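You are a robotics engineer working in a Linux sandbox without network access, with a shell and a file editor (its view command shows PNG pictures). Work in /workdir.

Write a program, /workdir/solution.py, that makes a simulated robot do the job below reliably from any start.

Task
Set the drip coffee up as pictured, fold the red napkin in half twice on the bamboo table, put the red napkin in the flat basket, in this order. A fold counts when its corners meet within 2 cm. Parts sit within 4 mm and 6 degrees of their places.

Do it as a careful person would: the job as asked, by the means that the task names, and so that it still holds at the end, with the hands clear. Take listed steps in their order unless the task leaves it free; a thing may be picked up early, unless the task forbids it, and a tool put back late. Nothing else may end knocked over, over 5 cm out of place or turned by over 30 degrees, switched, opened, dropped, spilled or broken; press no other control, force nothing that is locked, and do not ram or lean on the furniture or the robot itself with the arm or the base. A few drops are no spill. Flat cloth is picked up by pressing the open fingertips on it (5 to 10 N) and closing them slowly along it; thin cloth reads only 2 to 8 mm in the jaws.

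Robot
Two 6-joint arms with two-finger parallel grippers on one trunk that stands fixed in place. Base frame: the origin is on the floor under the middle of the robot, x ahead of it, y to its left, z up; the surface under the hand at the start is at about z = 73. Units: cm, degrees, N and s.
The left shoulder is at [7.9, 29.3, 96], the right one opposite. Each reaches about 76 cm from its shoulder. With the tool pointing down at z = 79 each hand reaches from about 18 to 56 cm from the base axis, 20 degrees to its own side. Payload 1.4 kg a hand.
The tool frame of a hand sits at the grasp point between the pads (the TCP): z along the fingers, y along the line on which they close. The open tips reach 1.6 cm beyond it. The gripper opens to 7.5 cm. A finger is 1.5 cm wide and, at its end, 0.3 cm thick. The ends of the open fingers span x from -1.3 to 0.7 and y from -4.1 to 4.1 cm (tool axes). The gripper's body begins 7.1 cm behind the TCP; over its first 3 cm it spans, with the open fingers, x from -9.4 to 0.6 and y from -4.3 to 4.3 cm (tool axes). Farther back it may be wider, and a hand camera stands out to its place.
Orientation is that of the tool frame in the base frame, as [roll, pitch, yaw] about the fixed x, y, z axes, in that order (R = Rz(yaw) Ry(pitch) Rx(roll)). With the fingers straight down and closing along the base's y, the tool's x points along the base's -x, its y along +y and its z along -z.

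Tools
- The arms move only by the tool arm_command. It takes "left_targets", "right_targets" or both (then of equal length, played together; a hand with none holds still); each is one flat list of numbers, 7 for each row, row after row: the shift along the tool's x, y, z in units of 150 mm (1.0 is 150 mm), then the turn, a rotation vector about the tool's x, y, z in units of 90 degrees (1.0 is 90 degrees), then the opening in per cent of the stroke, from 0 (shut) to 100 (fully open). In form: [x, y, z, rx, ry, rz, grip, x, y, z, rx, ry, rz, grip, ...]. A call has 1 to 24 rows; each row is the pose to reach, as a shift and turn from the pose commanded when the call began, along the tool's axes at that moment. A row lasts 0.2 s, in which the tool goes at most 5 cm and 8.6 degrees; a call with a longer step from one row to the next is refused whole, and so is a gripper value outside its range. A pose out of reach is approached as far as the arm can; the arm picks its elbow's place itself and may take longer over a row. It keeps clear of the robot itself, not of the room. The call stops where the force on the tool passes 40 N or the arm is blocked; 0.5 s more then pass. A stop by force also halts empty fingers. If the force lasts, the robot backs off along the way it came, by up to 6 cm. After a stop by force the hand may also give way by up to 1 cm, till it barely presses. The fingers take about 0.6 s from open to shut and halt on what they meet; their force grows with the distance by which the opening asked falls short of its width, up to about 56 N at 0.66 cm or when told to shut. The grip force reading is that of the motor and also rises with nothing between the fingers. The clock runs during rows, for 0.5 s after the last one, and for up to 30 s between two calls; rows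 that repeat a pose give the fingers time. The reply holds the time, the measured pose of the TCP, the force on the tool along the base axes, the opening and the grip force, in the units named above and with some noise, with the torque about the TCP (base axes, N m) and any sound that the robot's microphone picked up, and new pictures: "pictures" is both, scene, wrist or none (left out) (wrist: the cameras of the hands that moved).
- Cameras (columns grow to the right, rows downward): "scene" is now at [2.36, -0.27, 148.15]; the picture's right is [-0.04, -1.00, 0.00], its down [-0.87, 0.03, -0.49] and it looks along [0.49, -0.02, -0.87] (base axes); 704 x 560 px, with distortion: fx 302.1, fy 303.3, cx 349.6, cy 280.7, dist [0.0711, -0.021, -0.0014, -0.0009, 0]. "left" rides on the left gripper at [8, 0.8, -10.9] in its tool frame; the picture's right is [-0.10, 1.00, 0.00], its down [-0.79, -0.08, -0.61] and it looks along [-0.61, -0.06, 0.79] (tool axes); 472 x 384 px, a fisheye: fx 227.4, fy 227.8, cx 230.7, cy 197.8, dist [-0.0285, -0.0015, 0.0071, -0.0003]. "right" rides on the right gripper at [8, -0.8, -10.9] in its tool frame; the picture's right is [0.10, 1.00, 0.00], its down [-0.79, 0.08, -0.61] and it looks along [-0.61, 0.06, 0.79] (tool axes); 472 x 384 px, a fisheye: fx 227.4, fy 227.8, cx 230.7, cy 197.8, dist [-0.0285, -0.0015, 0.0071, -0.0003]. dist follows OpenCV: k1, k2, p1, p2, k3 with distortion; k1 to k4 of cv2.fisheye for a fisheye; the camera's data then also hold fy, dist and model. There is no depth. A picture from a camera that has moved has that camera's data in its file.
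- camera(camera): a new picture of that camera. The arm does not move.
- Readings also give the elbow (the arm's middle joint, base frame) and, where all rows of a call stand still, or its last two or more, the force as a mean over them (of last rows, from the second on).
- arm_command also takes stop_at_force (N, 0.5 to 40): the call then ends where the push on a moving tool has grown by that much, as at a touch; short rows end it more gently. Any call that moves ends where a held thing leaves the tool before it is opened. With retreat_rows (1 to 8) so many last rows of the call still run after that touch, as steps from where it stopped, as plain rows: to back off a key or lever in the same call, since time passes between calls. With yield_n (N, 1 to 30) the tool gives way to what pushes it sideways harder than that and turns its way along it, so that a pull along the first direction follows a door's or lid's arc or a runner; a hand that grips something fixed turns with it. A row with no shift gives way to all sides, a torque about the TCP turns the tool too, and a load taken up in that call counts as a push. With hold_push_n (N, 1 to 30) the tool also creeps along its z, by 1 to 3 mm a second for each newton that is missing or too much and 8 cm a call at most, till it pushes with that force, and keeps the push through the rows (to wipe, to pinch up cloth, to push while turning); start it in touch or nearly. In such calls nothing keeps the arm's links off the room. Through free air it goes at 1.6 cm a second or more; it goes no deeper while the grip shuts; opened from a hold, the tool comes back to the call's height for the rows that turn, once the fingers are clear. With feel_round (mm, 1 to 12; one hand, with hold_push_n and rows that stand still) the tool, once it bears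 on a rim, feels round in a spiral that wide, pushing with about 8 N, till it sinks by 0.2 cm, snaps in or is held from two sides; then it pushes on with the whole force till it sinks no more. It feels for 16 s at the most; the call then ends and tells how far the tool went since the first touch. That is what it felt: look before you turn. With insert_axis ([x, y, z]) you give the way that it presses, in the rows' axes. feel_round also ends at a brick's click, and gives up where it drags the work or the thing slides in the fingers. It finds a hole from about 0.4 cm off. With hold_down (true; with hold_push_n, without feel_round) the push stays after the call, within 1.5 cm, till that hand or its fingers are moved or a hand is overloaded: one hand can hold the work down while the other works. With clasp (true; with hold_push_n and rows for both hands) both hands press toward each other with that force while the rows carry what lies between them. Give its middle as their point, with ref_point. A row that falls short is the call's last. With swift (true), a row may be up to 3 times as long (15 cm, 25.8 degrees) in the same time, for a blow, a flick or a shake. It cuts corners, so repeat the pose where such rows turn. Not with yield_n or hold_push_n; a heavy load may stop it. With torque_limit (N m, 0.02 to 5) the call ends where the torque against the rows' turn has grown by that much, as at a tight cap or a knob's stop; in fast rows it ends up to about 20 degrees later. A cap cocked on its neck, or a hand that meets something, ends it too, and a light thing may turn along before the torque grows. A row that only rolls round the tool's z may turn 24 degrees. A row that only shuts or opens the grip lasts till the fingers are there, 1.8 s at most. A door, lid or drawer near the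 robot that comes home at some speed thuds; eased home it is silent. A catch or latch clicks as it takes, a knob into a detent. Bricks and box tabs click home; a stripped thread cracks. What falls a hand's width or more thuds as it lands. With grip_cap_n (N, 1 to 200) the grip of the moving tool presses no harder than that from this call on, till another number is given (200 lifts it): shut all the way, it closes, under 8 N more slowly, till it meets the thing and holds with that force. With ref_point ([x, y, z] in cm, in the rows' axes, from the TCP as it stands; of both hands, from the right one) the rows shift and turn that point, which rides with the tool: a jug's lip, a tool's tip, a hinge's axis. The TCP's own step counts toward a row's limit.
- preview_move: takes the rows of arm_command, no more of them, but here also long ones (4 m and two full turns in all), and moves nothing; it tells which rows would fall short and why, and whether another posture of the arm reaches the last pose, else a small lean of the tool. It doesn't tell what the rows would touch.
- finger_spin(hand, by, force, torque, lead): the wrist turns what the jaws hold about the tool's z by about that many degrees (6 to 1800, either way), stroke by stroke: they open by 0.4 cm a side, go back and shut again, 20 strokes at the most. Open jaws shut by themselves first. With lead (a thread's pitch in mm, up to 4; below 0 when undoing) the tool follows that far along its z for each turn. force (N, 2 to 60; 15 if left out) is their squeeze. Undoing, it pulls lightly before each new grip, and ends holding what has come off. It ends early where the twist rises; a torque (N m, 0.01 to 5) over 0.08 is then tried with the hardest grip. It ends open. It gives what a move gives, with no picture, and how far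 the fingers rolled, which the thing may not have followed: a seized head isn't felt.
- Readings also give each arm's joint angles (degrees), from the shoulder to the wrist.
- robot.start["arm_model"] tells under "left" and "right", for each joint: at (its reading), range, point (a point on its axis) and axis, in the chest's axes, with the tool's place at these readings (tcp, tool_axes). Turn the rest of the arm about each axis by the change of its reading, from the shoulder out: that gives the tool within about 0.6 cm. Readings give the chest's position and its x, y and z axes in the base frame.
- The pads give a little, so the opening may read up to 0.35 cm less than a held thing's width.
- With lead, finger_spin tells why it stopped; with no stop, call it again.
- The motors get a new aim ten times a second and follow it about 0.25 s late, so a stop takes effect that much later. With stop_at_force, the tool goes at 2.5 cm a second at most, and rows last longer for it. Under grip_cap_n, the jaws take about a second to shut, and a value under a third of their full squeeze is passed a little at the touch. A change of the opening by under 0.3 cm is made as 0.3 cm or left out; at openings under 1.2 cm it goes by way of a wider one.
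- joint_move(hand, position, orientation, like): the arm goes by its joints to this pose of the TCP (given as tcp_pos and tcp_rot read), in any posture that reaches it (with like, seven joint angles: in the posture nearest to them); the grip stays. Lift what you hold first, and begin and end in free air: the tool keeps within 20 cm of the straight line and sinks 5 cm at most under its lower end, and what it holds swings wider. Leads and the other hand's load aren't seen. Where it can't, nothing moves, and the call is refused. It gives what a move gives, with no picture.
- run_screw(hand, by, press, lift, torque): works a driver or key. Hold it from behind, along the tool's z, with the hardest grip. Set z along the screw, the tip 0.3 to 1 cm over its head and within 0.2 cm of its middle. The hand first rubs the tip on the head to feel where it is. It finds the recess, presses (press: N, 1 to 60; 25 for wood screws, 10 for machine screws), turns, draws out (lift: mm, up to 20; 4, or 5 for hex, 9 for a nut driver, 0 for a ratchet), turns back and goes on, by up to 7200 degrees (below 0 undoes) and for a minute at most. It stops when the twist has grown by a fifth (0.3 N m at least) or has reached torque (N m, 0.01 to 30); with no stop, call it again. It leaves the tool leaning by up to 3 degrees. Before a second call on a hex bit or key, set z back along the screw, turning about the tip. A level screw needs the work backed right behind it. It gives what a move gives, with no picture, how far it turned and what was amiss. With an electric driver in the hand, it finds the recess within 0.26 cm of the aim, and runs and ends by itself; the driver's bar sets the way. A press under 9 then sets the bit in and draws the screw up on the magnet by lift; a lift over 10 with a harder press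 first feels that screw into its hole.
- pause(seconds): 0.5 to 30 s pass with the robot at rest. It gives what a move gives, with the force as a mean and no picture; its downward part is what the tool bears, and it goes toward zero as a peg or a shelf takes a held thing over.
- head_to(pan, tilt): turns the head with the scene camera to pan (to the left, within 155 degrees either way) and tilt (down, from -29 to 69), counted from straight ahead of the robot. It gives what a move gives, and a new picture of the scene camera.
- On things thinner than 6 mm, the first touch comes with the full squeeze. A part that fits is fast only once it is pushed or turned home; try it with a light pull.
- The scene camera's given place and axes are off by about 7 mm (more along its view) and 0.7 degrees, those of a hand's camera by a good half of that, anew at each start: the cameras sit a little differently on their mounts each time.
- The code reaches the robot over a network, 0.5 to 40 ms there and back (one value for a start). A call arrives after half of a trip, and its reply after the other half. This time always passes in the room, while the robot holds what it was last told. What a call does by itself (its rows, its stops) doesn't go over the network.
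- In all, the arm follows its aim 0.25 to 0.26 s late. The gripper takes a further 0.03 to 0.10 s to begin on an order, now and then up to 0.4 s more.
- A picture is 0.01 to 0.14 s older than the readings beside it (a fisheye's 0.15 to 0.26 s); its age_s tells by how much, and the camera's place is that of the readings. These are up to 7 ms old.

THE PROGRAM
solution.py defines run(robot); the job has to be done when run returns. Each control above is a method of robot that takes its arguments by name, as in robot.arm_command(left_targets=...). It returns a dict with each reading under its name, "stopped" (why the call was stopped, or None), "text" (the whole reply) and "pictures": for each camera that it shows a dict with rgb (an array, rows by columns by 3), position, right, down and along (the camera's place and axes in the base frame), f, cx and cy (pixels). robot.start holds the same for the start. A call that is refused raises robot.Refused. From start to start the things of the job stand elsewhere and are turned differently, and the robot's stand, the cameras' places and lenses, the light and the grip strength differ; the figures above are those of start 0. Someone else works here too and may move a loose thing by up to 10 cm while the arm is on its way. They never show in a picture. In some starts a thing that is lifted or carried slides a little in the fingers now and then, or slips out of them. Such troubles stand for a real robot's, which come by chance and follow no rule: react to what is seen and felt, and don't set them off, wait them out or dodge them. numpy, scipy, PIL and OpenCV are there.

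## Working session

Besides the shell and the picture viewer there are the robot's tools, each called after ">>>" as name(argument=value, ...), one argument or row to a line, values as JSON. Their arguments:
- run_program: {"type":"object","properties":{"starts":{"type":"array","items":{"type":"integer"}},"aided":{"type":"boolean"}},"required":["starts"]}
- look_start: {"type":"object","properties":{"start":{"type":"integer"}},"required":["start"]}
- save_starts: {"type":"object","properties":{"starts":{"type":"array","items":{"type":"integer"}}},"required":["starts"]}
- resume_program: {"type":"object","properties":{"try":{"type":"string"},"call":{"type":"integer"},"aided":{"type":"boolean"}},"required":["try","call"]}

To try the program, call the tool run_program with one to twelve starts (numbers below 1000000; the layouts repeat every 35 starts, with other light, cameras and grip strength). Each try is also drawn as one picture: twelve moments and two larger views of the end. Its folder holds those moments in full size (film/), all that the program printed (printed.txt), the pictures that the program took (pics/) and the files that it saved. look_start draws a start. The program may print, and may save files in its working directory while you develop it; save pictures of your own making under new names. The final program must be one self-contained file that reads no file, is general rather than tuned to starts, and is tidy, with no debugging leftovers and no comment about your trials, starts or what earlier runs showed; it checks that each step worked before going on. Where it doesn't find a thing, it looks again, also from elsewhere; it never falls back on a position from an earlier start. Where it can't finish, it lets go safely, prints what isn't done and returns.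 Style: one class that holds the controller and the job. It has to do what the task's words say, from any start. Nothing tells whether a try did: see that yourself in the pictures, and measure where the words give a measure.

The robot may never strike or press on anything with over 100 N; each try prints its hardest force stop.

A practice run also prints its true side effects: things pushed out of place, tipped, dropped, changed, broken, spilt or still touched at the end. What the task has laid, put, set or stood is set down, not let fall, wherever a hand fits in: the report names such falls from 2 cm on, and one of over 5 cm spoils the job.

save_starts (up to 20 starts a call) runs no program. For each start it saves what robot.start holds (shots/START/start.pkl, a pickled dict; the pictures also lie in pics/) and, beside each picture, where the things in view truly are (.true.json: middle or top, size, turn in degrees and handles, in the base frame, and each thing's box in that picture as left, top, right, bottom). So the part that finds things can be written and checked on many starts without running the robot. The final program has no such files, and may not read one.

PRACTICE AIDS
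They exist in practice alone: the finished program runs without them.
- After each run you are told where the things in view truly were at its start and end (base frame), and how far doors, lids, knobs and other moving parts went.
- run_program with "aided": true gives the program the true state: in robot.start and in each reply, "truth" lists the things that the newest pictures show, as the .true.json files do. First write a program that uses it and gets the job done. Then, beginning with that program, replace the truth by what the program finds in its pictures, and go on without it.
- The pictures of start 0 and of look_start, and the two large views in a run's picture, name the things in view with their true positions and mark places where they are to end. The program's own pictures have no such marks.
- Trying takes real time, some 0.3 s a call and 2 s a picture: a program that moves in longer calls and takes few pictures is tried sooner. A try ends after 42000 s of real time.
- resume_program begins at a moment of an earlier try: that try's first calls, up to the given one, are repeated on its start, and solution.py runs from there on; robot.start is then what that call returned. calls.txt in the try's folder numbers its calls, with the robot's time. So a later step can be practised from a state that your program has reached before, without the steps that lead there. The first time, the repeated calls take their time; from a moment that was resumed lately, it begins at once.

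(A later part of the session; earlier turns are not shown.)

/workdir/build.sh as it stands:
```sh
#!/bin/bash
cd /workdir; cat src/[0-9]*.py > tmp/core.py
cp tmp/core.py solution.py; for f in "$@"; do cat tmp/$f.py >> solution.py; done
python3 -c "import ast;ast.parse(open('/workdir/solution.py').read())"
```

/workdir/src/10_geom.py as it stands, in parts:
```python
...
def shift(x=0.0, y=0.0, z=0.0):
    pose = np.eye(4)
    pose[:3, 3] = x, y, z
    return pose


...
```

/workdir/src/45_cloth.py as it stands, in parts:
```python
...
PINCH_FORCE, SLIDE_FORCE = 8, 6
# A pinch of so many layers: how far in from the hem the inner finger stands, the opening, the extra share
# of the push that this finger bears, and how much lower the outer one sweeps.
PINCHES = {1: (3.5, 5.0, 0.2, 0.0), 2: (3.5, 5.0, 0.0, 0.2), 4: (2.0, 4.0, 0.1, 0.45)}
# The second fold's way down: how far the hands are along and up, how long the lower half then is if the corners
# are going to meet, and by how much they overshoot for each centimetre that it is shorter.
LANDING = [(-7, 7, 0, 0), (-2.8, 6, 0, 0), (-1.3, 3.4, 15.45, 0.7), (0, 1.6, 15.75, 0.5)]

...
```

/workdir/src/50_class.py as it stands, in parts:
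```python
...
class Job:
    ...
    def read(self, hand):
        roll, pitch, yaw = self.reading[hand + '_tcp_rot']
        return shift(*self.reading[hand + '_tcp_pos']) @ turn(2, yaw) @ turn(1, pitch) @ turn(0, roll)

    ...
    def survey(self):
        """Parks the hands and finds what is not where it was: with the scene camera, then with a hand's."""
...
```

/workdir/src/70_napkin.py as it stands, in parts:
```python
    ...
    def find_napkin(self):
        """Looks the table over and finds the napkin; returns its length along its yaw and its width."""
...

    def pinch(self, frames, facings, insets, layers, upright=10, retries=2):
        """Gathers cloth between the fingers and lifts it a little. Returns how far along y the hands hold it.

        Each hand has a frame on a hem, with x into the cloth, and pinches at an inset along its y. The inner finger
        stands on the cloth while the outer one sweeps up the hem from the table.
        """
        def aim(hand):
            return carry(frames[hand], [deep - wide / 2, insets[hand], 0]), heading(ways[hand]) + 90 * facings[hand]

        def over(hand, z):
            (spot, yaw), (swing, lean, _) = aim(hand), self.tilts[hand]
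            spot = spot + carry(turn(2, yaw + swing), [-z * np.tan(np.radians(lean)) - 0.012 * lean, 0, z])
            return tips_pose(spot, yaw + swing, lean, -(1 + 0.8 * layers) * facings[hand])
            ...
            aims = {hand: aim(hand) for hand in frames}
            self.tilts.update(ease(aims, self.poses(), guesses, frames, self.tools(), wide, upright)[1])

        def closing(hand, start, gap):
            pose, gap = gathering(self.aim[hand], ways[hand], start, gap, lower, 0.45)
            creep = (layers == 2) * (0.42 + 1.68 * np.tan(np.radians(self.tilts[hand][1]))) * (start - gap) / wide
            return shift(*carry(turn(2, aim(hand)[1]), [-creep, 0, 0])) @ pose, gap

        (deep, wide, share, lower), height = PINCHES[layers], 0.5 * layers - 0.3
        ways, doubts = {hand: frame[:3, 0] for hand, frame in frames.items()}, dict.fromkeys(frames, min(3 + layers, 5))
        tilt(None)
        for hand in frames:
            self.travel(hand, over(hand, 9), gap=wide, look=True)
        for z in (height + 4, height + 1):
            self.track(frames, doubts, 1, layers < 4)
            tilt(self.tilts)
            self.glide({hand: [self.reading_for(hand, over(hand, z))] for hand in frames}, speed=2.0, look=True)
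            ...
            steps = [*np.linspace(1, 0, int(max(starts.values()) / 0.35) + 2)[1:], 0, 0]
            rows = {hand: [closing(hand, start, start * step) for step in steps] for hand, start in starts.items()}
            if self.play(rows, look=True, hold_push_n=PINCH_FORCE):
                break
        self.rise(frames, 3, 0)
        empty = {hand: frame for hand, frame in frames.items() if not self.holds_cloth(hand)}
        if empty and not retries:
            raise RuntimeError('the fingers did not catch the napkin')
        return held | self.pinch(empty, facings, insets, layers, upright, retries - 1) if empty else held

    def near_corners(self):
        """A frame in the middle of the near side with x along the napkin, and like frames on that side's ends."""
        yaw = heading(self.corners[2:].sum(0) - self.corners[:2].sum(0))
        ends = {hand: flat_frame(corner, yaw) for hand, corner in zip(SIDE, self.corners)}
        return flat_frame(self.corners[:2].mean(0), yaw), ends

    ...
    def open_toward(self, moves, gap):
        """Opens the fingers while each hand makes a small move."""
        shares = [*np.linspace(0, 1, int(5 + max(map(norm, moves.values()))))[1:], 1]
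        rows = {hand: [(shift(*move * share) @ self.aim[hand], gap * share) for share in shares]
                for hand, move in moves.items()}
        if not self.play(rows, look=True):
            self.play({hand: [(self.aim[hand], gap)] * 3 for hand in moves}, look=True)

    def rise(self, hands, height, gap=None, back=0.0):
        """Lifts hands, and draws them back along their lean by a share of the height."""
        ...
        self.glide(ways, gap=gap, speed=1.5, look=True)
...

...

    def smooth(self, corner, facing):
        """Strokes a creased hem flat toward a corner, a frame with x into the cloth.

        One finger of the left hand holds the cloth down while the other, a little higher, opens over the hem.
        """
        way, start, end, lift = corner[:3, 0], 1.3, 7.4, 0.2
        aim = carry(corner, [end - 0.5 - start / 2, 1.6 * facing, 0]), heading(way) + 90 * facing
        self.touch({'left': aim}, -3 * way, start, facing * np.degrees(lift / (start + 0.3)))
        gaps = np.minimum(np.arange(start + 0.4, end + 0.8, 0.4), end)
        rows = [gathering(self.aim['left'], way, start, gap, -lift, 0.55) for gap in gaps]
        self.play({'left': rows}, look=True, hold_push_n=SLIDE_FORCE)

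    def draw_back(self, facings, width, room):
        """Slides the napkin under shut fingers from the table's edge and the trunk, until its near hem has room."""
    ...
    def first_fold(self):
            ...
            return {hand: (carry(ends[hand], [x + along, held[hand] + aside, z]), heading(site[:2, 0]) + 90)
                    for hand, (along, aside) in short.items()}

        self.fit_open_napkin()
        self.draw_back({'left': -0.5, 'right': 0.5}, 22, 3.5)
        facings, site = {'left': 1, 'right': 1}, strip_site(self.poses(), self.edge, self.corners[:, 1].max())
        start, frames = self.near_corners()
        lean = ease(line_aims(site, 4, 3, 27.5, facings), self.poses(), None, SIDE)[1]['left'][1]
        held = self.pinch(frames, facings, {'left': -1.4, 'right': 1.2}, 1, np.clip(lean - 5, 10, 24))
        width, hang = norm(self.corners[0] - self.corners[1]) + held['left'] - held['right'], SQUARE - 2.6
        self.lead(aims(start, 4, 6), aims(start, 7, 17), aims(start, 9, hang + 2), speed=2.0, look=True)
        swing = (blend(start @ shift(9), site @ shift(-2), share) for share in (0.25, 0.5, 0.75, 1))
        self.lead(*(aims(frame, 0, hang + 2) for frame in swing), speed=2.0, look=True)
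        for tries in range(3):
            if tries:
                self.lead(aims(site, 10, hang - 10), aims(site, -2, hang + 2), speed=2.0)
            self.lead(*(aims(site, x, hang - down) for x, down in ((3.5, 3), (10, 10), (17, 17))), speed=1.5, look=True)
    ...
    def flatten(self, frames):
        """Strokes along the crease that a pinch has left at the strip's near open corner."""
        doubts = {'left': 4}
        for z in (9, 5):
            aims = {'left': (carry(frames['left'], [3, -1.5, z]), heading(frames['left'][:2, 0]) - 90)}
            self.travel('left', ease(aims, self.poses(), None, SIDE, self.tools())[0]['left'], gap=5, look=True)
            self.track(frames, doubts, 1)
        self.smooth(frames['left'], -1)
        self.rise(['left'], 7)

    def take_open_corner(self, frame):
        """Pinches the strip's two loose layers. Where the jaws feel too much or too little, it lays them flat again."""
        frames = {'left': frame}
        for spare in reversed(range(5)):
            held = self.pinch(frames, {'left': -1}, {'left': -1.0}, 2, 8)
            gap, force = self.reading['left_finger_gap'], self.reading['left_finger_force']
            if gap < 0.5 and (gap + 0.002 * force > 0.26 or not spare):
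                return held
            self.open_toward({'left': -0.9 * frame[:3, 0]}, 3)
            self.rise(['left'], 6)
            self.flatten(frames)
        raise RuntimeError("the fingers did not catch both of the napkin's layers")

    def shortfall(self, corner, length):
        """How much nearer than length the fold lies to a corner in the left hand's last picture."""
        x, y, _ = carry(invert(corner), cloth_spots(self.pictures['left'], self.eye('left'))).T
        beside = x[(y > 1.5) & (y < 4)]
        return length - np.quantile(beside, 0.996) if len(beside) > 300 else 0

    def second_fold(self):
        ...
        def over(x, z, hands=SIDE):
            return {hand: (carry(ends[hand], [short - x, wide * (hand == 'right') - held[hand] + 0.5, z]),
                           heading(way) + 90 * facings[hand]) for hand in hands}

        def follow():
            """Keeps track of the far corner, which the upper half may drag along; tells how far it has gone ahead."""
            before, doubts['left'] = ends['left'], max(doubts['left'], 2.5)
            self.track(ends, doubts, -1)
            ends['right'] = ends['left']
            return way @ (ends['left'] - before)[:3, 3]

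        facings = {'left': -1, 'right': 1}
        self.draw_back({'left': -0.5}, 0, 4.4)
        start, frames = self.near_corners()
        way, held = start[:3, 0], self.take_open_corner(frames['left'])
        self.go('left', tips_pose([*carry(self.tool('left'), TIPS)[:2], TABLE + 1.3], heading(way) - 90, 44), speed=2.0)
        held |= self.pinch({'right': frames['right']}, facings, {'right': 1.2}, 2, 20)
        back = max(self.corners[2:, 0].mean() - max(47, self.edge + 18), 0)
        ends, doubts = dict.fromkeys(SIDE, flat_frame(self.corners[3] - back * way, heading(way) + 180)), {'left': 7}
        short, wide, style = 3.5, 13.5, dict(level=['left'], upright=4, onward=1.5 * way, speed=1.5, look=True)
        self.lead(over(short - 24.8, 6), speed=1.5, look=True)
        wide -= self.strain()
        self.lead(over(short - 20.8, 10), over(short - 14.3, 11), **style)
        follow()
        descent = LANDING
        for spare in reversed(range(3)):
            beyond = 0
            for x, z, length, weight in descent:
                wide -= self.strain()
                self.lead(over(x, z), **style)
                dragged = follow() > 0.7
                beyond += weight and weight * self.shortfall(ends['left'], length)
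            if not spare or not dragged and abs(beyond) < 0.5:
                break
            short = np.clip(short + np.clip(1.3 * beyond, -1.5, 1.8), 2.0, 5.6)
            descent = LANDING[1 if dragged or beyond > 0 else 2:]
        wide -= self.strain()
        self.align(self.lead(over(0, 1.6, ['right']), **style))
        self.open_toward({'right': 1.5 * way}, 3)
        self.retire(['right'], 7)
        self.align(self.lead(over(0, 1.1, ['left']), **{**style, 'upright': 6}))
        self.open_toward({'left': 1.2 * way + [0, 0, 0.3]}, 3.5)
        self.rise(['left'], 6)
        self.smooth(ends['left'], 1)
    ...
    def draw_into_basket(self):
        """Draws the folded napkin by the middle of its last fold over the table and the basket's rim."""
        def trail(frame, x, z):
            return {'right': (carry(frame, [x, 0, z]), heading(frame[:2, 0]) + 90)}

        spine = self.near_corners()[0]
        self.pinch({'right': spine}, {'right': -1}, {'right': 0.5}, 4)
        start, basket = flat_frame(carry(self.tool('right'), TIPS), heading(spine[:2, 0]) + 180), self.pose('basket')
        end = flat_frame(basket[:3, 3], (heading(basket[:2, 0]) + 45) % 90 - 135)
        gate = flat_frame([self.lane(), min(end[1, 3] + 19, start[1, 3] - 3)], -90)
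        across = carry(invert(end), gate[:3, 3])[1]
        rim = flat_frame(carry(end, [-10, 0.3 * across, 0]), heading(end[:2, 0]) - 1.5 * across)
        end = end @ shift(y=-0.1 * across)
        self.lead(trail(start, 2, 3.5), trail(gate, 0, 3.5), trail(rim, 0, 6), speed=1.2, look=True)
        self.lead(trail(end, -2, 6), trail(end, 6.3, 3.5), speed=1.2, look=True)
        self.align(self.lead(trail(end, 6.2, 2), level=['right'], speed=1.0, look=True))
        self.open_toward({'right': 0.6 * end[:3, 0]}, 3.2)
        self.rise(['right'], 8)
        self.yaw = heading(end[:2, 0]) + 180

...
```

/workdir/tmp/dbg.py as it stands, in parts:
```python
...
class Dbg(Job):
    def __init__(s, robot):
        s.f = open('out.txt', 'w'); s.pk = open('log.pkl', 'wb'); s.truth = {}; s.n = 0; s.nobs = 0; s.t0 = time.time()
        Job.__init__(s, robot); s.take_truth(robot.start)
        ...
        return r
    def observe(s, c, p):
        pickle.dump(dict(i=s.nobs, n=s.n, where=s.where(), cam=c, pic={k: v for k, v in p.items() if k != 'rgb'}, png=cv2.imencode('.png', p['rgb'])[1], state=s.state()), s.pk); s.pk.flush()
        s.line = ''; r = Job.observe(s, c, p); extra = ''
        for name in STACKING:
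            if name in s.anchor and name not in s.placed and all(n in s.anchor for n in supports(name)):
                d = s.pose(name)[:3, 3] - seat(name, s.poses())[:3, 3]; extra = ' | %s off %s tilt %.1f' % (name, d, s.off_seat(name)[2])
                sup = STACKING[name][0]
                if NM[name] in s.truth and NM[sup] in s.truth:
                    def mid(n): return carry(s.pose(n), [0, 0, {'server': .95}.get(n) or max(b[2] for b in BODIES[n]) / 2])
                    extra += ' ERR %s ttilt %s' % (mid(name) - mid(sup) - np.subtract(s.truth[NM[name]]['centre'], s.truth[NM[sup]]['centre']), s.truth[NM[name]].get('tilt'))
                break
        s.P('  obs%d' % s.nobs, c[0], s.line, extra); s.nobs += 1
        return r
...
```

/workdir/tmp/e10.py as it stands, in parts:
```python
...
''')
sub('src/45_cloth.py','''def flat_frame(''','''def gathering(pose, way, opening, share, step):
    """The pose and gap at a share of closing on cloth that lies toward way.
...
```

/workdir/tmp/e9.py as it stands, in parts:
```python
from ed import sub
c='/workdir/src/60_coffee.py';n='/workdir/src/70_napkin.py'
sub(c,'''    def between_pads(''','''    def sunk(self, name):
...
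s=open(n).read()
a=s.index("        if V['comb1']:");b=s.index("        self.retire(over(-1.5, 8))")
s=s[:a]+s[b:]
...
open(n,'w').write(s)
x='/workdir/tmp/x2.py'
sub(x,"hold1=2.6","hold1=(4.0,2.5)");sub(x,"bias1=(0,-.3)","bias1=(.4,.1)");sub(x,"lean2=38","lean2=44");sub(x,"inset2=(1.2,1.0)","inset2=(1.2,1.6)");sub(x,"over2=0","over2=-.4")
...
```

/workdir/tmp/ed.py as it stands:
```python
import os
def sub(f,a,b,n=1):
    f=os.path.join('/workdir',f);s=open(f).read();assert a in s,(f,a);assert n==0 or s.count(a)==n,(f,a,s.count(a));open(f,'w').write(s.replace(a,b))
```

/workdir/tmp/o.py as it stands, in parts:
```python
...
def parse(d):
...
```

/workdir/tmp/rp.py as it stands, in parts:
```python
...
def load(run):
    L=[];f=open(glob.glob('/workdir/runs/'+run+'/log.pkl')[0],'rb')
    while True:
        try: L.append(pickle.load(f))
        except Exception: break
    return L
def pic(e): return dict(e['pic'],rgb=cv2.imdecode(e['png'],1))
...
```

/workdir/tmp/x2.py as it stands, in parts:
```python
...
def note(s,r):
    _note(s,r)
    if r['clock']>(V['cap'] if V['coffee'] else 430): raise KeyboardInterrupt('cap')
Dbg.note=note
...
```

```bash
cd /workdir/tmp && cat > o4.py <<'E'
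from o import *
for run in sys.argv[1:]:
  for d in sorted(glob.glob('/workdir/runs/'+run+'_*')):
    R=parse(d);L=open(d+'/out.txt').read().split('\n')
    for k,e in enumerate(R):
        if e['where'].endswith('>smooth') and e['cam']=='l':
            b=R[k-1];a=R[k+1];C=b['C'];one=norm(C[0]-C[1])>20
            kind='F1' if 'first_fold' in e['where'] else 're' if one else 'F2'
            i=[n for n,l in enumerate(L) if l[:1]=='#' and l.split()[1]==e['t']][-1];j=max(n for n in range(i) if L[n][:1]=='#')
            g=lambda l:np.array([float(x) for x in l.split('[')[1].split(']')[0].split()])
            print(kind,d[-13:-10],d[-4:],'moved c3',(a['C'][3]-C[3])[:2],'c2',(a['C'][2]-C[2])[:2],'z1 %.1f>%.1f>%.1f z2 %.1f>%.1f>%.1f'%(C[1,2],e['C'][1,2],a['C'][1,2],C[2,2],e['C'][2,2],a['C'][2,2]),'hand',g(L[i])-g(L[j]),'hand-c3' if kind=='F2' else 'hand-c2',(g(L[i])-e['C'][3 if kind=='F2' else 2])[:2])
E
python3 o4.py 051 052 | sort -s -k1,1 | cut -c1-170
```

```text
F1 051 1156 moved c3 [-1.2  0.3] c2 [-1.  0.] z1 0.3>0.1>0.2 z2 0.1>0.1>0.1 hand [-2.  -0.6 -0. ] hand-c2 [ 5.5 -1.1]
F1 051 1157 moved c3 [-2.5  0.5] c2 [-2.1 -0.6] z1 1.4>0.1>0.1 z2 0.1>0.8>0.3 hand [-1.5 -0.5  0.1] hand-c2 [ 7.6 -0.6]
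F1 051 1158 moved c3 [-1.9  0.4] c2 [-1.7 -0.4] z1 0.3>0.1>0.1 z2 0.1>0.2>0.1 hand [-1.7 -0.7  0.1] hand-c2 [ 6.5 -2.1]
F1 051 1159 moved c3 [-1.3  0.3] c2 [-1.1 -0.2] z1 0.5>0.2>0.3 z2 0.1>0.1>0.1 hand [-1.5 -0.5  0.1] hand-c2 [ 5.5 -1. ]
F1 051 1160 moved c3 [-1.8  0.6] c2 [-1.6 -0.5] z1 0.2>0.1>0.2 z2 0.1>0.0>0.1 hand [-1.9 -0.7  0.1] hand-c2 [ 6.5 -0.9]
F1 051 1162 moved c3 [-2.3  0.5] c2 [-2.  -0.5] z1 0.4>0.2>0.3 z2 0.1>0.0>0.1 hand [-2.4 -0.9 -0.1] hand-c2 [ 6.2 -1.1]
F1 051 1164 moved c3 [-1.9  0.5] c2 [-1.7 -0.4] z1 1.5>1.0>1.0 z2 0.1>0.3>0.1 hand [-1.8 -0.7 -0. ] hand-c2 [ 6.4 -1.1]
F1 051 1166 moved c3 [-1.   0.4] c2 [-1.  -0.1] z1 0.5>0.1>0.1 z2 0.1>0.1>0.1 hand [-1.8 -0.5  0. ] hand-c2 [ 5.4 -1.5]
F1 051 1168 moved c3 [-2.2  0.6] c2 [-1.9 -0.5] z1 0.4>0.1>0.2 z2 0.1>0.0>0.1 hand [-1.4 -0.6  0.1] hand-c2 [ 7.2 -0.9]
F1 051 1172 moved c3 [-1.3  0.4] c2 [-1.2 -0.2] z1 0.4>0.1>0.1 z2 0.1>0.0>0.1 hand [-1.6 -0.6 -0. ] hand-c2 [ 5.7 -1.1]
F1 051 1181 moved c3 [-0.5  0.1] c2 [-0.4  0.1] z1 0.5>0.2>0.2 z2 0.1>0.0>0.1 hand [-2.1 -0.5 -0.1] hand-c2 [ 3.8 -1.6]
F1 051 1185 moved c3 [-0.7  0.2] c2 [-0.6  0.1] z1 0.3>0.2>0.2 z2 0.1>0.0>0.1 hand [-1.7 -0.5  0. ] hand-c2 [ 5.6 -1.2]
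F1 052 1190 moved c3 [0.1 0. ] c2 [0.2 0.3] z1 0.9>0.2>0.2 z2 0.1>0.1>0.1 hand [-1.9 -0.6 -0. ] hand-c2 [ 4.8 -1.9]
F1 052 1192 moved c3 [-1.7  0.6] c2 [-1.6 -0.4] z1 0.3>0.1>0.2 z2 0.1>0.1>0.1 hand [-1.5 -0.6  0.1] hand-c2 [6.3 0.2]
F1 052 1196 moved c3 [-2.2  0.7] c2 [-2.  -0.6] z1 0.3>0.2>0.2 z2 0.1>0.1>0.1 hand [-2.2 -0.8  0. ] hand-c2 [ 7.8 -1. ]
F1 052 1198 moved c3 [-1.3  0.3] c2 [-1.1 -0.2] z1 0.4>0.1>0.2 z2 0.1>0.0>0.1 hand [-2.4 -0.9  0. ] hand-c2 [ 5.9 -1.5]
F1 052 1200 moved c3 [-1.6  0.4] c2 [-1.4 -0.1] z1 1.0>0.1>0.3 z2 0.1>0.1>0.1 hand [-1.5 -0.5  0.1] hand-c2 [ 4.6 -0.7]
F1 052 1202 moved c3 [-1.6  0.4] c2 [-1.4  0.3] z1 0.9>0.1>0.2 z2 0.1>0.0>0.1 hand [-2.2 -0.6 -0.1] hand-c2 [ 5.  -0.8]
F1 052 1204 moved c3 [-1.4  0.6] c2 [-1.2 -0.3] z1 0.3>0.4>0.3 z2 0.1>0.1>0.1 hand [-1.5 -0.6  0.1] hand-c2 [ 5.5 -1.1]
F1 052 1206 moved c3 [-0.3  0.1] c2 [0.  0.1] z1 0.4>0.2>0.2 z2 0.1>0.1>0.1 hand [-2.1 -0.5 -0.1] hand-c2 [ 4.9 -0.8]
F1 052 1209 moved c3 [-1.6  0.6] c2 [-1.3 -0.4] z1 0.4>0.1>0.2 z2 0.1>0.0>0.2 hand [-2.  -0.7  0. ] hand-c2 [ 5.2 -0.6]
F1 052 1212 moved c3 [-1.   0.3] c2 [-1.  -0.1] z1 0.3>0.2>0.1 z2 0.1>0.0>0.1 hand [-1.4 -0.6 -0. ] hand-c2 [ 5.6 -0.9]
F1 052 1215 moved c3 [-0.3 -0.1] c2 [-0.3  0.2] z1 0.3>0.4>0.1 z2 0.1>0.2>0.1 hand [-1.6 -0.8  0.1] hand-c2 [ 6.3 -3. ]
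F1 052 1218 moved c3 [-1.5  0.4] c2 [-1.3 -0.2] z1 0.3>0.2>0.2 z2 0.1>0.0>0.1 hand [-2.  -0.5  0. ] hand-c2 [ 7.  -1.1]
F2 051 1156 moved c3 [-0.1 -0.2] c2 [ 1.4 -0.1] z1 0.1>0.0>0.1 z2 0.3>0.1>0.4 hand [ 3.1  0.2 -0.2] hand-c3 [-2.1 -1.6]
F2 051 1157 moved c3 [ 0.1 -0.3] c2 [1.1 0.8] z1 0.1>0.1>0.1 z2 1.7>0.7>0.5 hand [3.2 0.5 0. ] hand-c3 [-0.8 -2.1]
F2 051 1158 moved c3 [ 0.1 -0.3] c2 [3.4 3. ] z1 2.4>1.0>1.1 z2 2.7>0.5>0.4 hand [3.2 0.4 0. ] hand-c3 [-2.8 -2.4]
F2 051 1159 moved c3 [-0.1 -0.2] c2 [0.9 0.6] z1 0.5>0.1>0.4 z2 2.1>0.3>0.8 hand [ 3.1  0.4 -0.1] hand-c3 [-3.1 -2.1]
F2 051 1160 moved c3 [ 0.1 -0.2] c2 [ 0.2 -0.1] z1 1.0>0.8>0.8 z2 0.1>0.1>0.1 hand [ 3.3  0.2 -0.1] hand-c3 [-2.7 -2.5]
F2 051 1162 moved c3 [ 0.  -0.2] c2 [0.5 1.2] z1 0.4>0.4>0.4 z2 2.4>1.3>1.3 hand [3.1 0.1 0.1] hand-c3 [-2.5 -2.6]
F2 051 1164 moved c3 [-0.1 -0.4] c2 [4.7 1.4] z1 3.3>0.1>0.1 z2 1.7>0.6>1.2 hand [ 3.1  0.1 -0.1] hand-c3 [-2.4 -2.4]
F2 051 1166 moved c3 [ 0.  -0.3] c2 [ 0.6 -0.1] z1 0.3>0.4>0.4 z2 1.5>0.1>1.1 hand [ 3.3 -0.  -0.1] hand-c3 [-2.  -2.1]
F2 051 1168 moved c3 [ 0.2 -0.3] c2 [0.2 0.4] z1 0.1>0.1>0.1 z2 0.7>0.2>0.2 hand [3.3 0.4 0. ] hand-c3 [-1.8 -2.3]
F2 051 1172 moved c3 [ 0.1 -0.3] c2 [0.5 0.1] z1 0.1>0.1>0.1 z2 0.8>0.4>0.5 hand [ 3.3  0.2 -0. ] hand-c3 [-3.3 -1.5]
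F2 051 1181 moved c3 [-0.2 -0.3] c2 [0.5 0. ] z1 0.6>0.4>0.4 z2 1.8>0.4>0.4 hand [ 3.1  0.1 -0.2] hand-c3 [-3.4 -2.2]
F2 051 1185 moved c3 [ 0.1 -0.4] c2 [ 4.7 -0.3] z1 0.1>0.1>0.1 z2 4.0>0.1>0.1 hand [ 3.3  0.  -0.1] hand-c3 [-1.8 -2. ]
F2 052 1190 moved c3 [-0.2 -0.2] c2 [ 0.8 -0.3] z1 0.8>0.7>0.7 z2 1.9>1.3>1.4 hand [ 3.1  0.3 -0.2] hand-c3 [-1.5 -2.4]
F2 052 1192 moved c3 [ 0.3 -0.4] c2 [ 1.5 -0.8] z1 0.6>0.6>0.6 z2 1.1>0.1>0.3 hand [3.5 0.2 0.1] hand-c3 [-1.2 -1.4]
F2 052 1196 moved c3 [ 0.2 -0.2] c2 [0.9 0.4] z1 2.2>1.4>1.4 z2 2.1>0.9>0.8 hand [ 3.1  0.4 -0.1] hand-c3 [-1.  -2.6]
F2 052 1198 moved c3 [ 0.  -0.3] c2 [1.9 0.1] z1 2.0>1.2>1.2 z2 2.4>1.5>1.2 hand [ 3.2  0.4 -0.1] hand-c3 [-1.8 -1.9]
F2 052 1202 moved c3 [ 0.2 -0.2] c2 [3.  0.1] z1 1.8>0.4>1.4 z2 1.8>1.0>0.9 hand [3.2 0.2 0. ] hand-c3 [-3.2 -2.2]
F2 052 1204 moved c3 [ 0.3 -0.3] c2 [ 2.9 -0.4] z1 2.9>0.3>1.0 z2 0.9>0.9>1.0 hand [ 3.4  0.2 -0. ] hand-c3 [-2.7 -1.9]
F2 052 1206 moved c3 [ 0.1 -0.3] c2 [1.  0.2] z1 0.5>0.7>0.7 z2 2.4>0.9>0.8 hand [ 3.2  0.2 -0.1] hand-c3 [-2.6 -0.9]
F2 052 1209 moved c3 [ 0.3 -0.5] c2 [ 0.4 -0.3] z1 0.9>0.9>0.9 z2 0.6>0.4>0.4 hand [ 3.5 -0.2  0. ] hand-c3 [-2.7 -2.1]
F2 052 1212 moved c3 [ 0.1 -0.3] c2 [0.2 0.5] z1 0.7>0.1>0.2 z2 1.1>0.3>0.3 hand [ 3.2  0.2 -0.1] hand-c3 [-2.3 -1.6]
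F2 052 1215 moved c3 [ 0.1 -0.3] c2 [1.6 0.1] z1 2.7>2.2>2.0 z2 2.7>1.3>1.2 hand [ 3.   0.5 -0.2] hand-c3 [-2.2 -2.6]
F2 052 1218 moved c3 [ 0.3 -0.3] c2 [0.4 0.5] z1 2.0>1.8>2.9 z2 1.4>2.0>2.1 hand [ 3.2  0.4 -0. ] hand-c3 [-1.1 -1.5]
re 052 1200 moved c3 [-1.1  0.3] c2 [-1.9 -0.2] z1 1.0>0.6>0.5 z2 1.1>0.6>0.6 hand [-1.5 -0.5  0.1] hand-c2 [ 5.  -0.1]
re 052 1200 moved c3 [-1.3  0.4] c2 [-2.1 -0.3] z1 1.3>0.7>0.7 z2 1.0>0.7>0.7 hand [-1.3 -0.6  0.2] hand-c2 [4.8 0.1]
re 052 1200 moved c3 [-1.3  0.5] c2 [-2.2 -0.1] z1 1.4>1.3>0.8 z2 1.2>1.0>0.8 hand [-1.4 -0.5  0.1] hand-c2 [4.7 0.3]
re 052 1200 moved c3 [-1.   0.3] c2 [-1.8  0.2] z1 1.9>0.9>0.9 z2 1.0>0.7>0.8 hand [-1.2 -0.5  0.1] hand-c2 [ 5.2 -0.3]
re 052 1200 moved c3 [-0.9  0.2] c2 [-1.9  0.2] z1 1.4>0.1>0.6 z2 0.8>0.1>0.4 hand [-1.5 -0.5  0.1] hand-c2 [ 4.7 -0.4]
re 052 1200 moved c3 [-1.1  0.3] c2 [-2.1  0.1] z1 0.9>0.1>-0.4 z2 0.9>0.1>-0.3 hand [-1.6 -0.6  0.2] hand-c2 [ 4.9 -0.5]
re 052 1202 moved c3 [-1.6  0.3] c2 [-2.8 -0.9] z1 1.0>0.8>0.7 z2 1.1>0.8>0.7 hand [-2.1 -0.8  0. ] hand-c2 [ 6.1 -1.1]
re 052 1212 moved c3 [-0.7  0.2] c2 [-1.9  0.6] z1 2.0>2.2>1.3 z2 1.7>1.0>0.7 hand [-1.4 -0.6  0. ] hand-c2 [ 5.5 -1.2]
re 052 1218 moved c3 [-1.5  0.4] c2 [-2.6 -0.2] z1 0.9>0.6>0.4 z2 1.4>0.8>0.8 hand [-1.8 -0.6  0.1] hand-c2 [ 7.3 -0.4]
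```

```bash
cd /workdir/tmp && cat > e53.py <<'E'
from ed import sub
f='src/70_napkin.py'
sub('src/45_cloth.py','''# A pinch of so many layers: how far in from the hem the inner finger stands, the opening, the extra share
# of the push that this finger bears, and how much lower the outer one sweeps.
PINCHES = {1: (3.5, 5.0, 0.2, 0.0), 2: (3.5, 5.0, 0.0, 0.2), 4: (2.0, 4.0, 0.1, 0.45)}''',
'''# A pinch of so many layers: the opening, the extra share of the push that the inner finger bears, how much
# lower the outer one sweeps, and the share of the closing by which the hand follows.
PINCHES = {1: (5.0, 0.2, 0.0, 0.45), 2: (5.0, 0.0, 0.2, 0.45), 4: (4.0, 0.1, 0.45, 0.6)}''')
sub(f,'def pinch(self, frames, facings, insets, layers, upright=10, retries=2):','def pinch(self, frames, facings, insets, layers, deep, upright=10, retries=2):')
sub(f,'''The inner finger
        stands on the cloth while the outer one sweeps up the hem from the table.''','''The inner finger
        stands deep on the cloth while the outer one sweeps up the hem from the table.''')
sub(f,'start, gap, lower, 0.45)','start, gap, lower, follow)')
sub(f,'(deep, wide, share, lower), height','(wide, share, lower, follow), height')
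sub(f,'insets, layers, upright, retries - 1)','insets, layers, deep, upright, retries - 1)')
sub(f,"{'left': -1.4, 'right': 1.2}, 1, np.clip","{'left': -1.4, 'right': 1.2}, 1, 3.5, np.clip")
sub(f,"{'right': 1.2}, 2, 20)","{'right': 1.2}, 2, 3.5, 20)")
sub(f,"{'right': 0.5}, 4)","{'right': 0.5}, 4, 2.0)")
sub(f,'def smooth(self, corner, facing):','def smooth(self, corner, facing, lift):')
sub(f,'One finger of the left hand holds the cloth down while the other, a little higher, opens over the hem.','One finger of the left hand holds the cloth down while the other, higher by lift, opens over the hem.')
sub(f,'way, start, end, lift = corner[:3, 0], 1.3, 7.4, 0.2','way, start, end = corner[:3, 0], 1.3, 7.4')
sub(f,"self.smooth(frames['left'], -1)","self.smooth(frames['left'], -1, 0.45)")
sub(f,"""        self.rise(['left'], 6)
        self.smooth(ends['left'], 1)
""","""        for onward in (0, 1):
            self.rise(['left'], 6)
            self.smooth(ends['left'] @ shift(-onward), 1, 0.2)
""")
a=open('../'+f).read();i=a.index('    def take_open_corner');j=a.index('    def shortfall')
sub(f,a[i:j],'''    def take_open_corner(self):
        """Pinches the strip's two loose layers, and tells where it holds them.

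        A first pinch only creases them alike. It is repeated for as long as the jaws feel too much or too little.
        """
        depths = 3.5, 3.0, 2.7, 3.2, 2.9
        for tries, deep in enumerate(depths, 1):
            self.draw_back({'left': -0.5}, 0, 4.4)
            frames = {'left': self.near_corners()[1]['left']}
            held = self.pinch(frames, {'left': -1}, {'left': -1.0}, 2, deep, 8)
            gap, force = self.reading['left_finger_gap'], self.reading['left_finger_force']
            if tries == len(depths) or tries > 1 and 0.26 - 0.002 * force < gap < 0.5:
                return held
            self.open_toward({'left': -0.9 * frames['left'][:3, 0]}, 3)
            self.rise(['left'], 6)
            self.flatten(frames)
            self.find_napkin()

''')
sub(f,"""        facings = {'left': -1, 'right': 1}
        self.draw_back({'left': -0.5}, 0, 4.4)
        start, frames = self.near_corners()
        way, held = start[:3, 0], self.take_open_corner(frames['left'])
""","""        facings, held = {'left': -1, 'right': 1}, self.take_open_corner()
        start, frames = self.near_corners()
        way = start[:3, 0]
""")
sub(f,"- held[hand] + 0.5, z])","- held[hand] + 0.1, z])")
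sub(f,"""            if not spare or not dragged and abs(beyond) < 0.5:
                break
            short = np.clip(short + np.clip(1.3 * beyond, -1.5, 1.8), 2.0, 5.6)
""","""            if not spare or not dragged and (spare < 2 or abs(beyond) < 0.5):
                break
            short += np.clip(beyond, -1.0, 1.5) if spare == 2 else 0
""")
sub(f,"short, wide, style = 3.5, 13.5,","short, wide, style = 3.5, 13.5,")
sub('tmp/dbg.py',"s.pk = open('log.pkl', 'wb')","s.pk = open('log.pkl', 'wb'); s.part = 0")
sub('tmp/dbg.py',"    def observe(s, c, p):\n","    def observe(s, c, p):\n        if s.pk.tell() > 33e6: s.part += 1; s.pk = open('log%d.pkl' % s.part, 'wb')\n")
sub('tmp/rp.py',"""    L=[];f=open(glob.glob('/workdir/runs/'+run+'/log.pkl')[0],'rb')
    while True:
        try: L.append(pickle.load(f))
        except Exception: break
""","""    L=[]
    for n in sorted(glob.glob('/workdir/runs/'+run+'/log*.pkl')):
        f=open(n,'rb')
        while True:
            try: L.append(pickle.load(f))
            except Exception: break
""")
E
python3 e53.py && cd .. && ./build.sh && cat tmp/mock.py
```

```text
# kinematic dry run of the napkin steps on layouts: worst joint leeway, hand-hand room, clearance
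import sys,traceback
from plan2 import *
import core,re
V=dict(far=47,stow=1)
def rpy(T):
    R=T[:3,:3];return [np.degrees(np.arctan2(R[2,1],R[2,2])),np.degrees(-np.arcsin(R[2,0])),np.degrees(np.arctan2(R[1,0],R[0,0]))]
class Fake:
    Refused=KeyError
    def __init__(s,P):
        s.P=P;s.T={h:tool_pose([22,-41*SIDE[h],100],-20*SIDE[h]) for h in SIDE};s.g={h:7.5 for h in SIDE};s.t=0;s.w={};s.start=s.rep();s.n=0
    def rep(s):
        r={'stopped':None,'text':'','clock':s.t,'pictures':{h:dict(position=[0,0,0],right=[1,0,0],down=[0,1,0],along=[0,0,1]) for h in (*SIDE,'scene')}}
        for h in SIDE: r.update({h+'_tcp_pos':s.T[h][:3,3],h+'_tcp_rot':rpy(s.T[h]),h+'_finger_gap':max(s.g[h],.2),h+'_joint angles':[0]*7,h+'_finger_force':40,h+'_force':[0,0,0],h+'_moment':[0,0,0]})
        return r
    def arm_command(s,left_targets=None,right_targets=None,**o):
        R={h:np.reshape(t,(-1,7)) for h,t in (('left',left_targets),('right',right_targets)) if t};T0=dict(s.T);s.n+=1
        w='>'.join(f.name for f in traceback.extract_stack() if f.name in Job.__dict__ and f.name not in('play','glide','go'))
        for i in range(len(next(iter(R.values())))):
            s.t+=.2
            for h,r in R.items():
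                T=T0[h]@twist(r[i,:6]*np.repeat([15,90],3));d=untwist(invert(s.T[h])@T)
                if 'hold_push_n' not in o: assert norm(d[:3])<5 and norm(d[3:])<8.6,(w,d)
                if 'hold_push_n' in o: T=T@shift(z=max(carry(T,TIPS)[2]-73.1,0)/-T[2,2])
                s.T[h]=T;s.g[h]=r[i,6]*.075
                if V.get('vv') and h=='right' and 'second_fold>re' in w: print(w,carry(T,TIPS),np.array(rpy(T)),'%.1f %.1f'%(clearance([T],s.g[h],s.P,('table','basket')),room_between(s.T)),min(s.P,key=lambda n:clearance([T],s.g[h],{n:s.P[n]})))
                m=s.w.setdefault(w.split('>')[0],{})
                for k,v in ((h[0]+'lee',leeway(h,T)),(h[0]+'clr',clearance([T],s.g[h],s.P,('table','basket'))),('room',room_between(s.T))):
                    if v<m.get(k,(99,))[0]: m[k]=(v,w.split('>',1)[-1])
        return s.rep()
    def joint_move(s,**k): return s.rep()
    def head_to(s,**k): return s.rep()
class M(Job):
    def P(s,*a): pass
    def observe(s,*a): return set(FOUND)
    def spot_corner(s,h,f,*a): return np.zeros(3)
    spot_side=spot_corner
    def lever(s,*a): return 0
    left_behind=lever
    def find_napkin(s):
        s.survey();s.k=getattr(s,'k',-1)+1
        if s.k in(1,2) :
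            F=s.last[0];B=carry(F,[7,15,0])[0]-max(V['far'],s.edge+18)
            C=carry(F,[[0,15,0],[0,-15,0],[15,-15,0],[15,15,0]] if s.k==1 else [[0,15-B,0],[0,-B,0],[15,-B,0],[15,15-B,0]])
            s.corners=cloth_corners(C,s.yaw)[0]
        s.cloth=s.corners
        return np.array([15,15])
    def swivel(s,a,b):
        Job.swivel(s,a,b);s.corners=carry(b@invert(a),s.corners);s.yaw=heading(b[:2,0]);s.note_+=' sw%s'%b[:2,3]
    def share_in_basket(s): s.find_napkin();s.q_=getattr(s,'q_',-1)+1;return s.q_
    def gauge(s,*a): return True
    def shortfall(s,*a): return 0
    def draw_back(s,f,w,r):
        Job.draw_back(s,f,w,r)
        if w: s.last=strip_site(s.poses(),s.edge,s.corners[:,1].max()),0
    def fit_open_napkin(s): s.put('napkin',flat_frame(s.corners.mean(0),0),[0]*6)
    def say(s,t,hands): s.note_=getattr(s,'note_','')+' '+t+str([s.tilts[h].round() for h in hands]).replace(' ','').replace('.','')
    def track(s,f,d,side,*a):
        if side<0: s.say('a',SIDE)
        Job.track(s,f,d,side,*a)
    def press(s,f,*a): Job.press(s,f,*a);s.say('p',f);s.at=carry(s.tool(list(f)[0]),TIPS)
    def touch(s,aims,*a): Job.touch(s,aims,*a);s.say('t',aims)
    def open_toward(s,hands,*a):
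        s.say('',hands);Job.open_toward(s,hands,*a)
        if s.k>=2: s.corners=s.corners+(carry(s.tool(list(hands)[0]),TIPS)-s.at)*[1,1,0]
def dry(k,steps=None,v=False):
    P,C,edge=world(k);f=Fake(P);j=M(f);j.x[:]=0;j.missed=set();j.corners=C;j.edge=edge
    for n in FOUND: j.put(n,P[n],[0]*6)
    j.fixtures['card']=P['card'];out=''
    for st in steps or ('first_fold','second_fold','stow')[:2+V['stow']]:
        try: j.find_napkin();getattr(j,st)()
        except Exception: traceback.print_exc();break
        st=st;out+=' | '+st[:5]+' '+' '.join('%s %.1f %s'%(k,*x) for k,x in f.w.get(st,{}).items() if x[0]<(2 if 'lee' in k else .3))
        if v and st[0]=='f': out+=' at %s th%.0f'%(j.last[0][:2,3],heading(j.last[0][:2,1]))
    print(k,'t%.0f n%d'%(f.t,f.n),out,j.note_.replace('array','').replace('(','').replace(')',''),flush=True)
if __name__=='__main__':
    for a in sys.argv[1:]:
        if '=' in a: exec('V[%r]=%s'%tuple(a.split('=',1)))
        elif a.endswith('.py'): exec(open(a).read())
        else: dry(int(a),v=True)
```

```bash
cd /workdir/tmp && python3 - <<'E'
from ed import sub
sub('src/70_napkin.py',"short, wide, style = 3.5, 13.5,","short, wide, style = 3.1, 13.5,")
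sub('src/45_cloth.py',"(-1.3, 3.4, 15.45, 0.7), (0, 1.6, 15.75, 0.5)","(-1.3, 3.4, 15.35, 0.7), (0, 1.6, 15.65, 0.5)")
sub('tmp/mock.py',"        s.survey();s.k=getattr(s,'k',-1)+1\n","        s.survey()\n        if any(f.name=='take_open_corner' for f in traceback.extract_stack()): return\n        s.k=getattr(s,'k',-1)+1\n")
sub('tmp/x2.py',"else 430)","else 520)")
E
cd .. && ./build.sh && cd tmp && timeout 500 python3 mock.py 3 9 20 | cut -c1-420
```

```text
3 t239 n116  | first  at [50. 15.] th10 | secon  | stow   p[[0,21,0],[0,21,0]] [[-14,31,-0],[-1,27,0]] t[[0,4,0]] p[[0,8,0]] [[0,8,0]] t[[0,4,0]] p[[0,8,0]] p[[-0,20,0]] a[[0,6,0],[1,47,-2]] a[[1,6,0],[1,47,-2]] a[[1,6,0],[1,48,-2]] a[[1,6,0],[1,48,-2]] a[[0,6,-0],[0,48,-2]] [[1,48,-2]] [[0,6,0]] t[[0,4,0]] t[[0,4,0]] p[[0,10,-0]] p[[0,10,-0]] sw[43. -2.] p[[-0,10,0]] [[-0,10,0]]
9 t254 n122  | first  at [54. 13.] th10 | secon  | stow   t[[-0,5,0],[-0,12,0]] p[[0,24,0],[0,24,0]] [[-22,41,-0],[11,36,0]] t[[0,4,0]] p[[0,8,0]] [[0,8,0]] t[[0,4,0]] p[[0,8,0]] p[[-0,20,0]] a[[0,7,0],[0,47,0]] a[[0,7,0],[0,47,0]] a[[0,7,0],[0,47,1]] a[[1,7,0],[0,47,1]] a[[0,7,0],[0,47,1]] [[0,47,1]] [[-0,6,0]] t[[0,4,0]] t[[0,4,0]] p[[0,10,0]] p[[0,10,0]] sw[45.  0.] p[[-0,10,0]] [[-1,19,-0]]
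20 t252 n121  | first  at [45. 21.] th10 | secon  | stow   t[[-0,4,0],[1,16,0]] p[[0,23,0],[0,23,0]] [[-10,29,0],[13,17,0]] t[[0,4,0]] p[[0,8,0]] [[0,8,0]] t[[0,4,0]] p[[0,8,0]] p[[-0,20,0]] a[[0,7,0],[0,47,0]] a[[0,7,0],[0,47,0]] a[[-2,6,0],[-2,48,0]] a[[-2,6,-0],[-7,49,3]] a[[-1,11,0],[-15,44,9]] [[-15,44,9]] [[0,6,0]] t[[0,4,0]] t[[0,4,0]] p[[0,10,0]] p[[0,10,0]] sw[37. -5.] p[[-0,10,0]] [[-0,10,0]]
```

```bash
cd /workdir && cp -r src tmp/src_v25 && ./build.sh dbg vars x2
```

```text
(no output)
```

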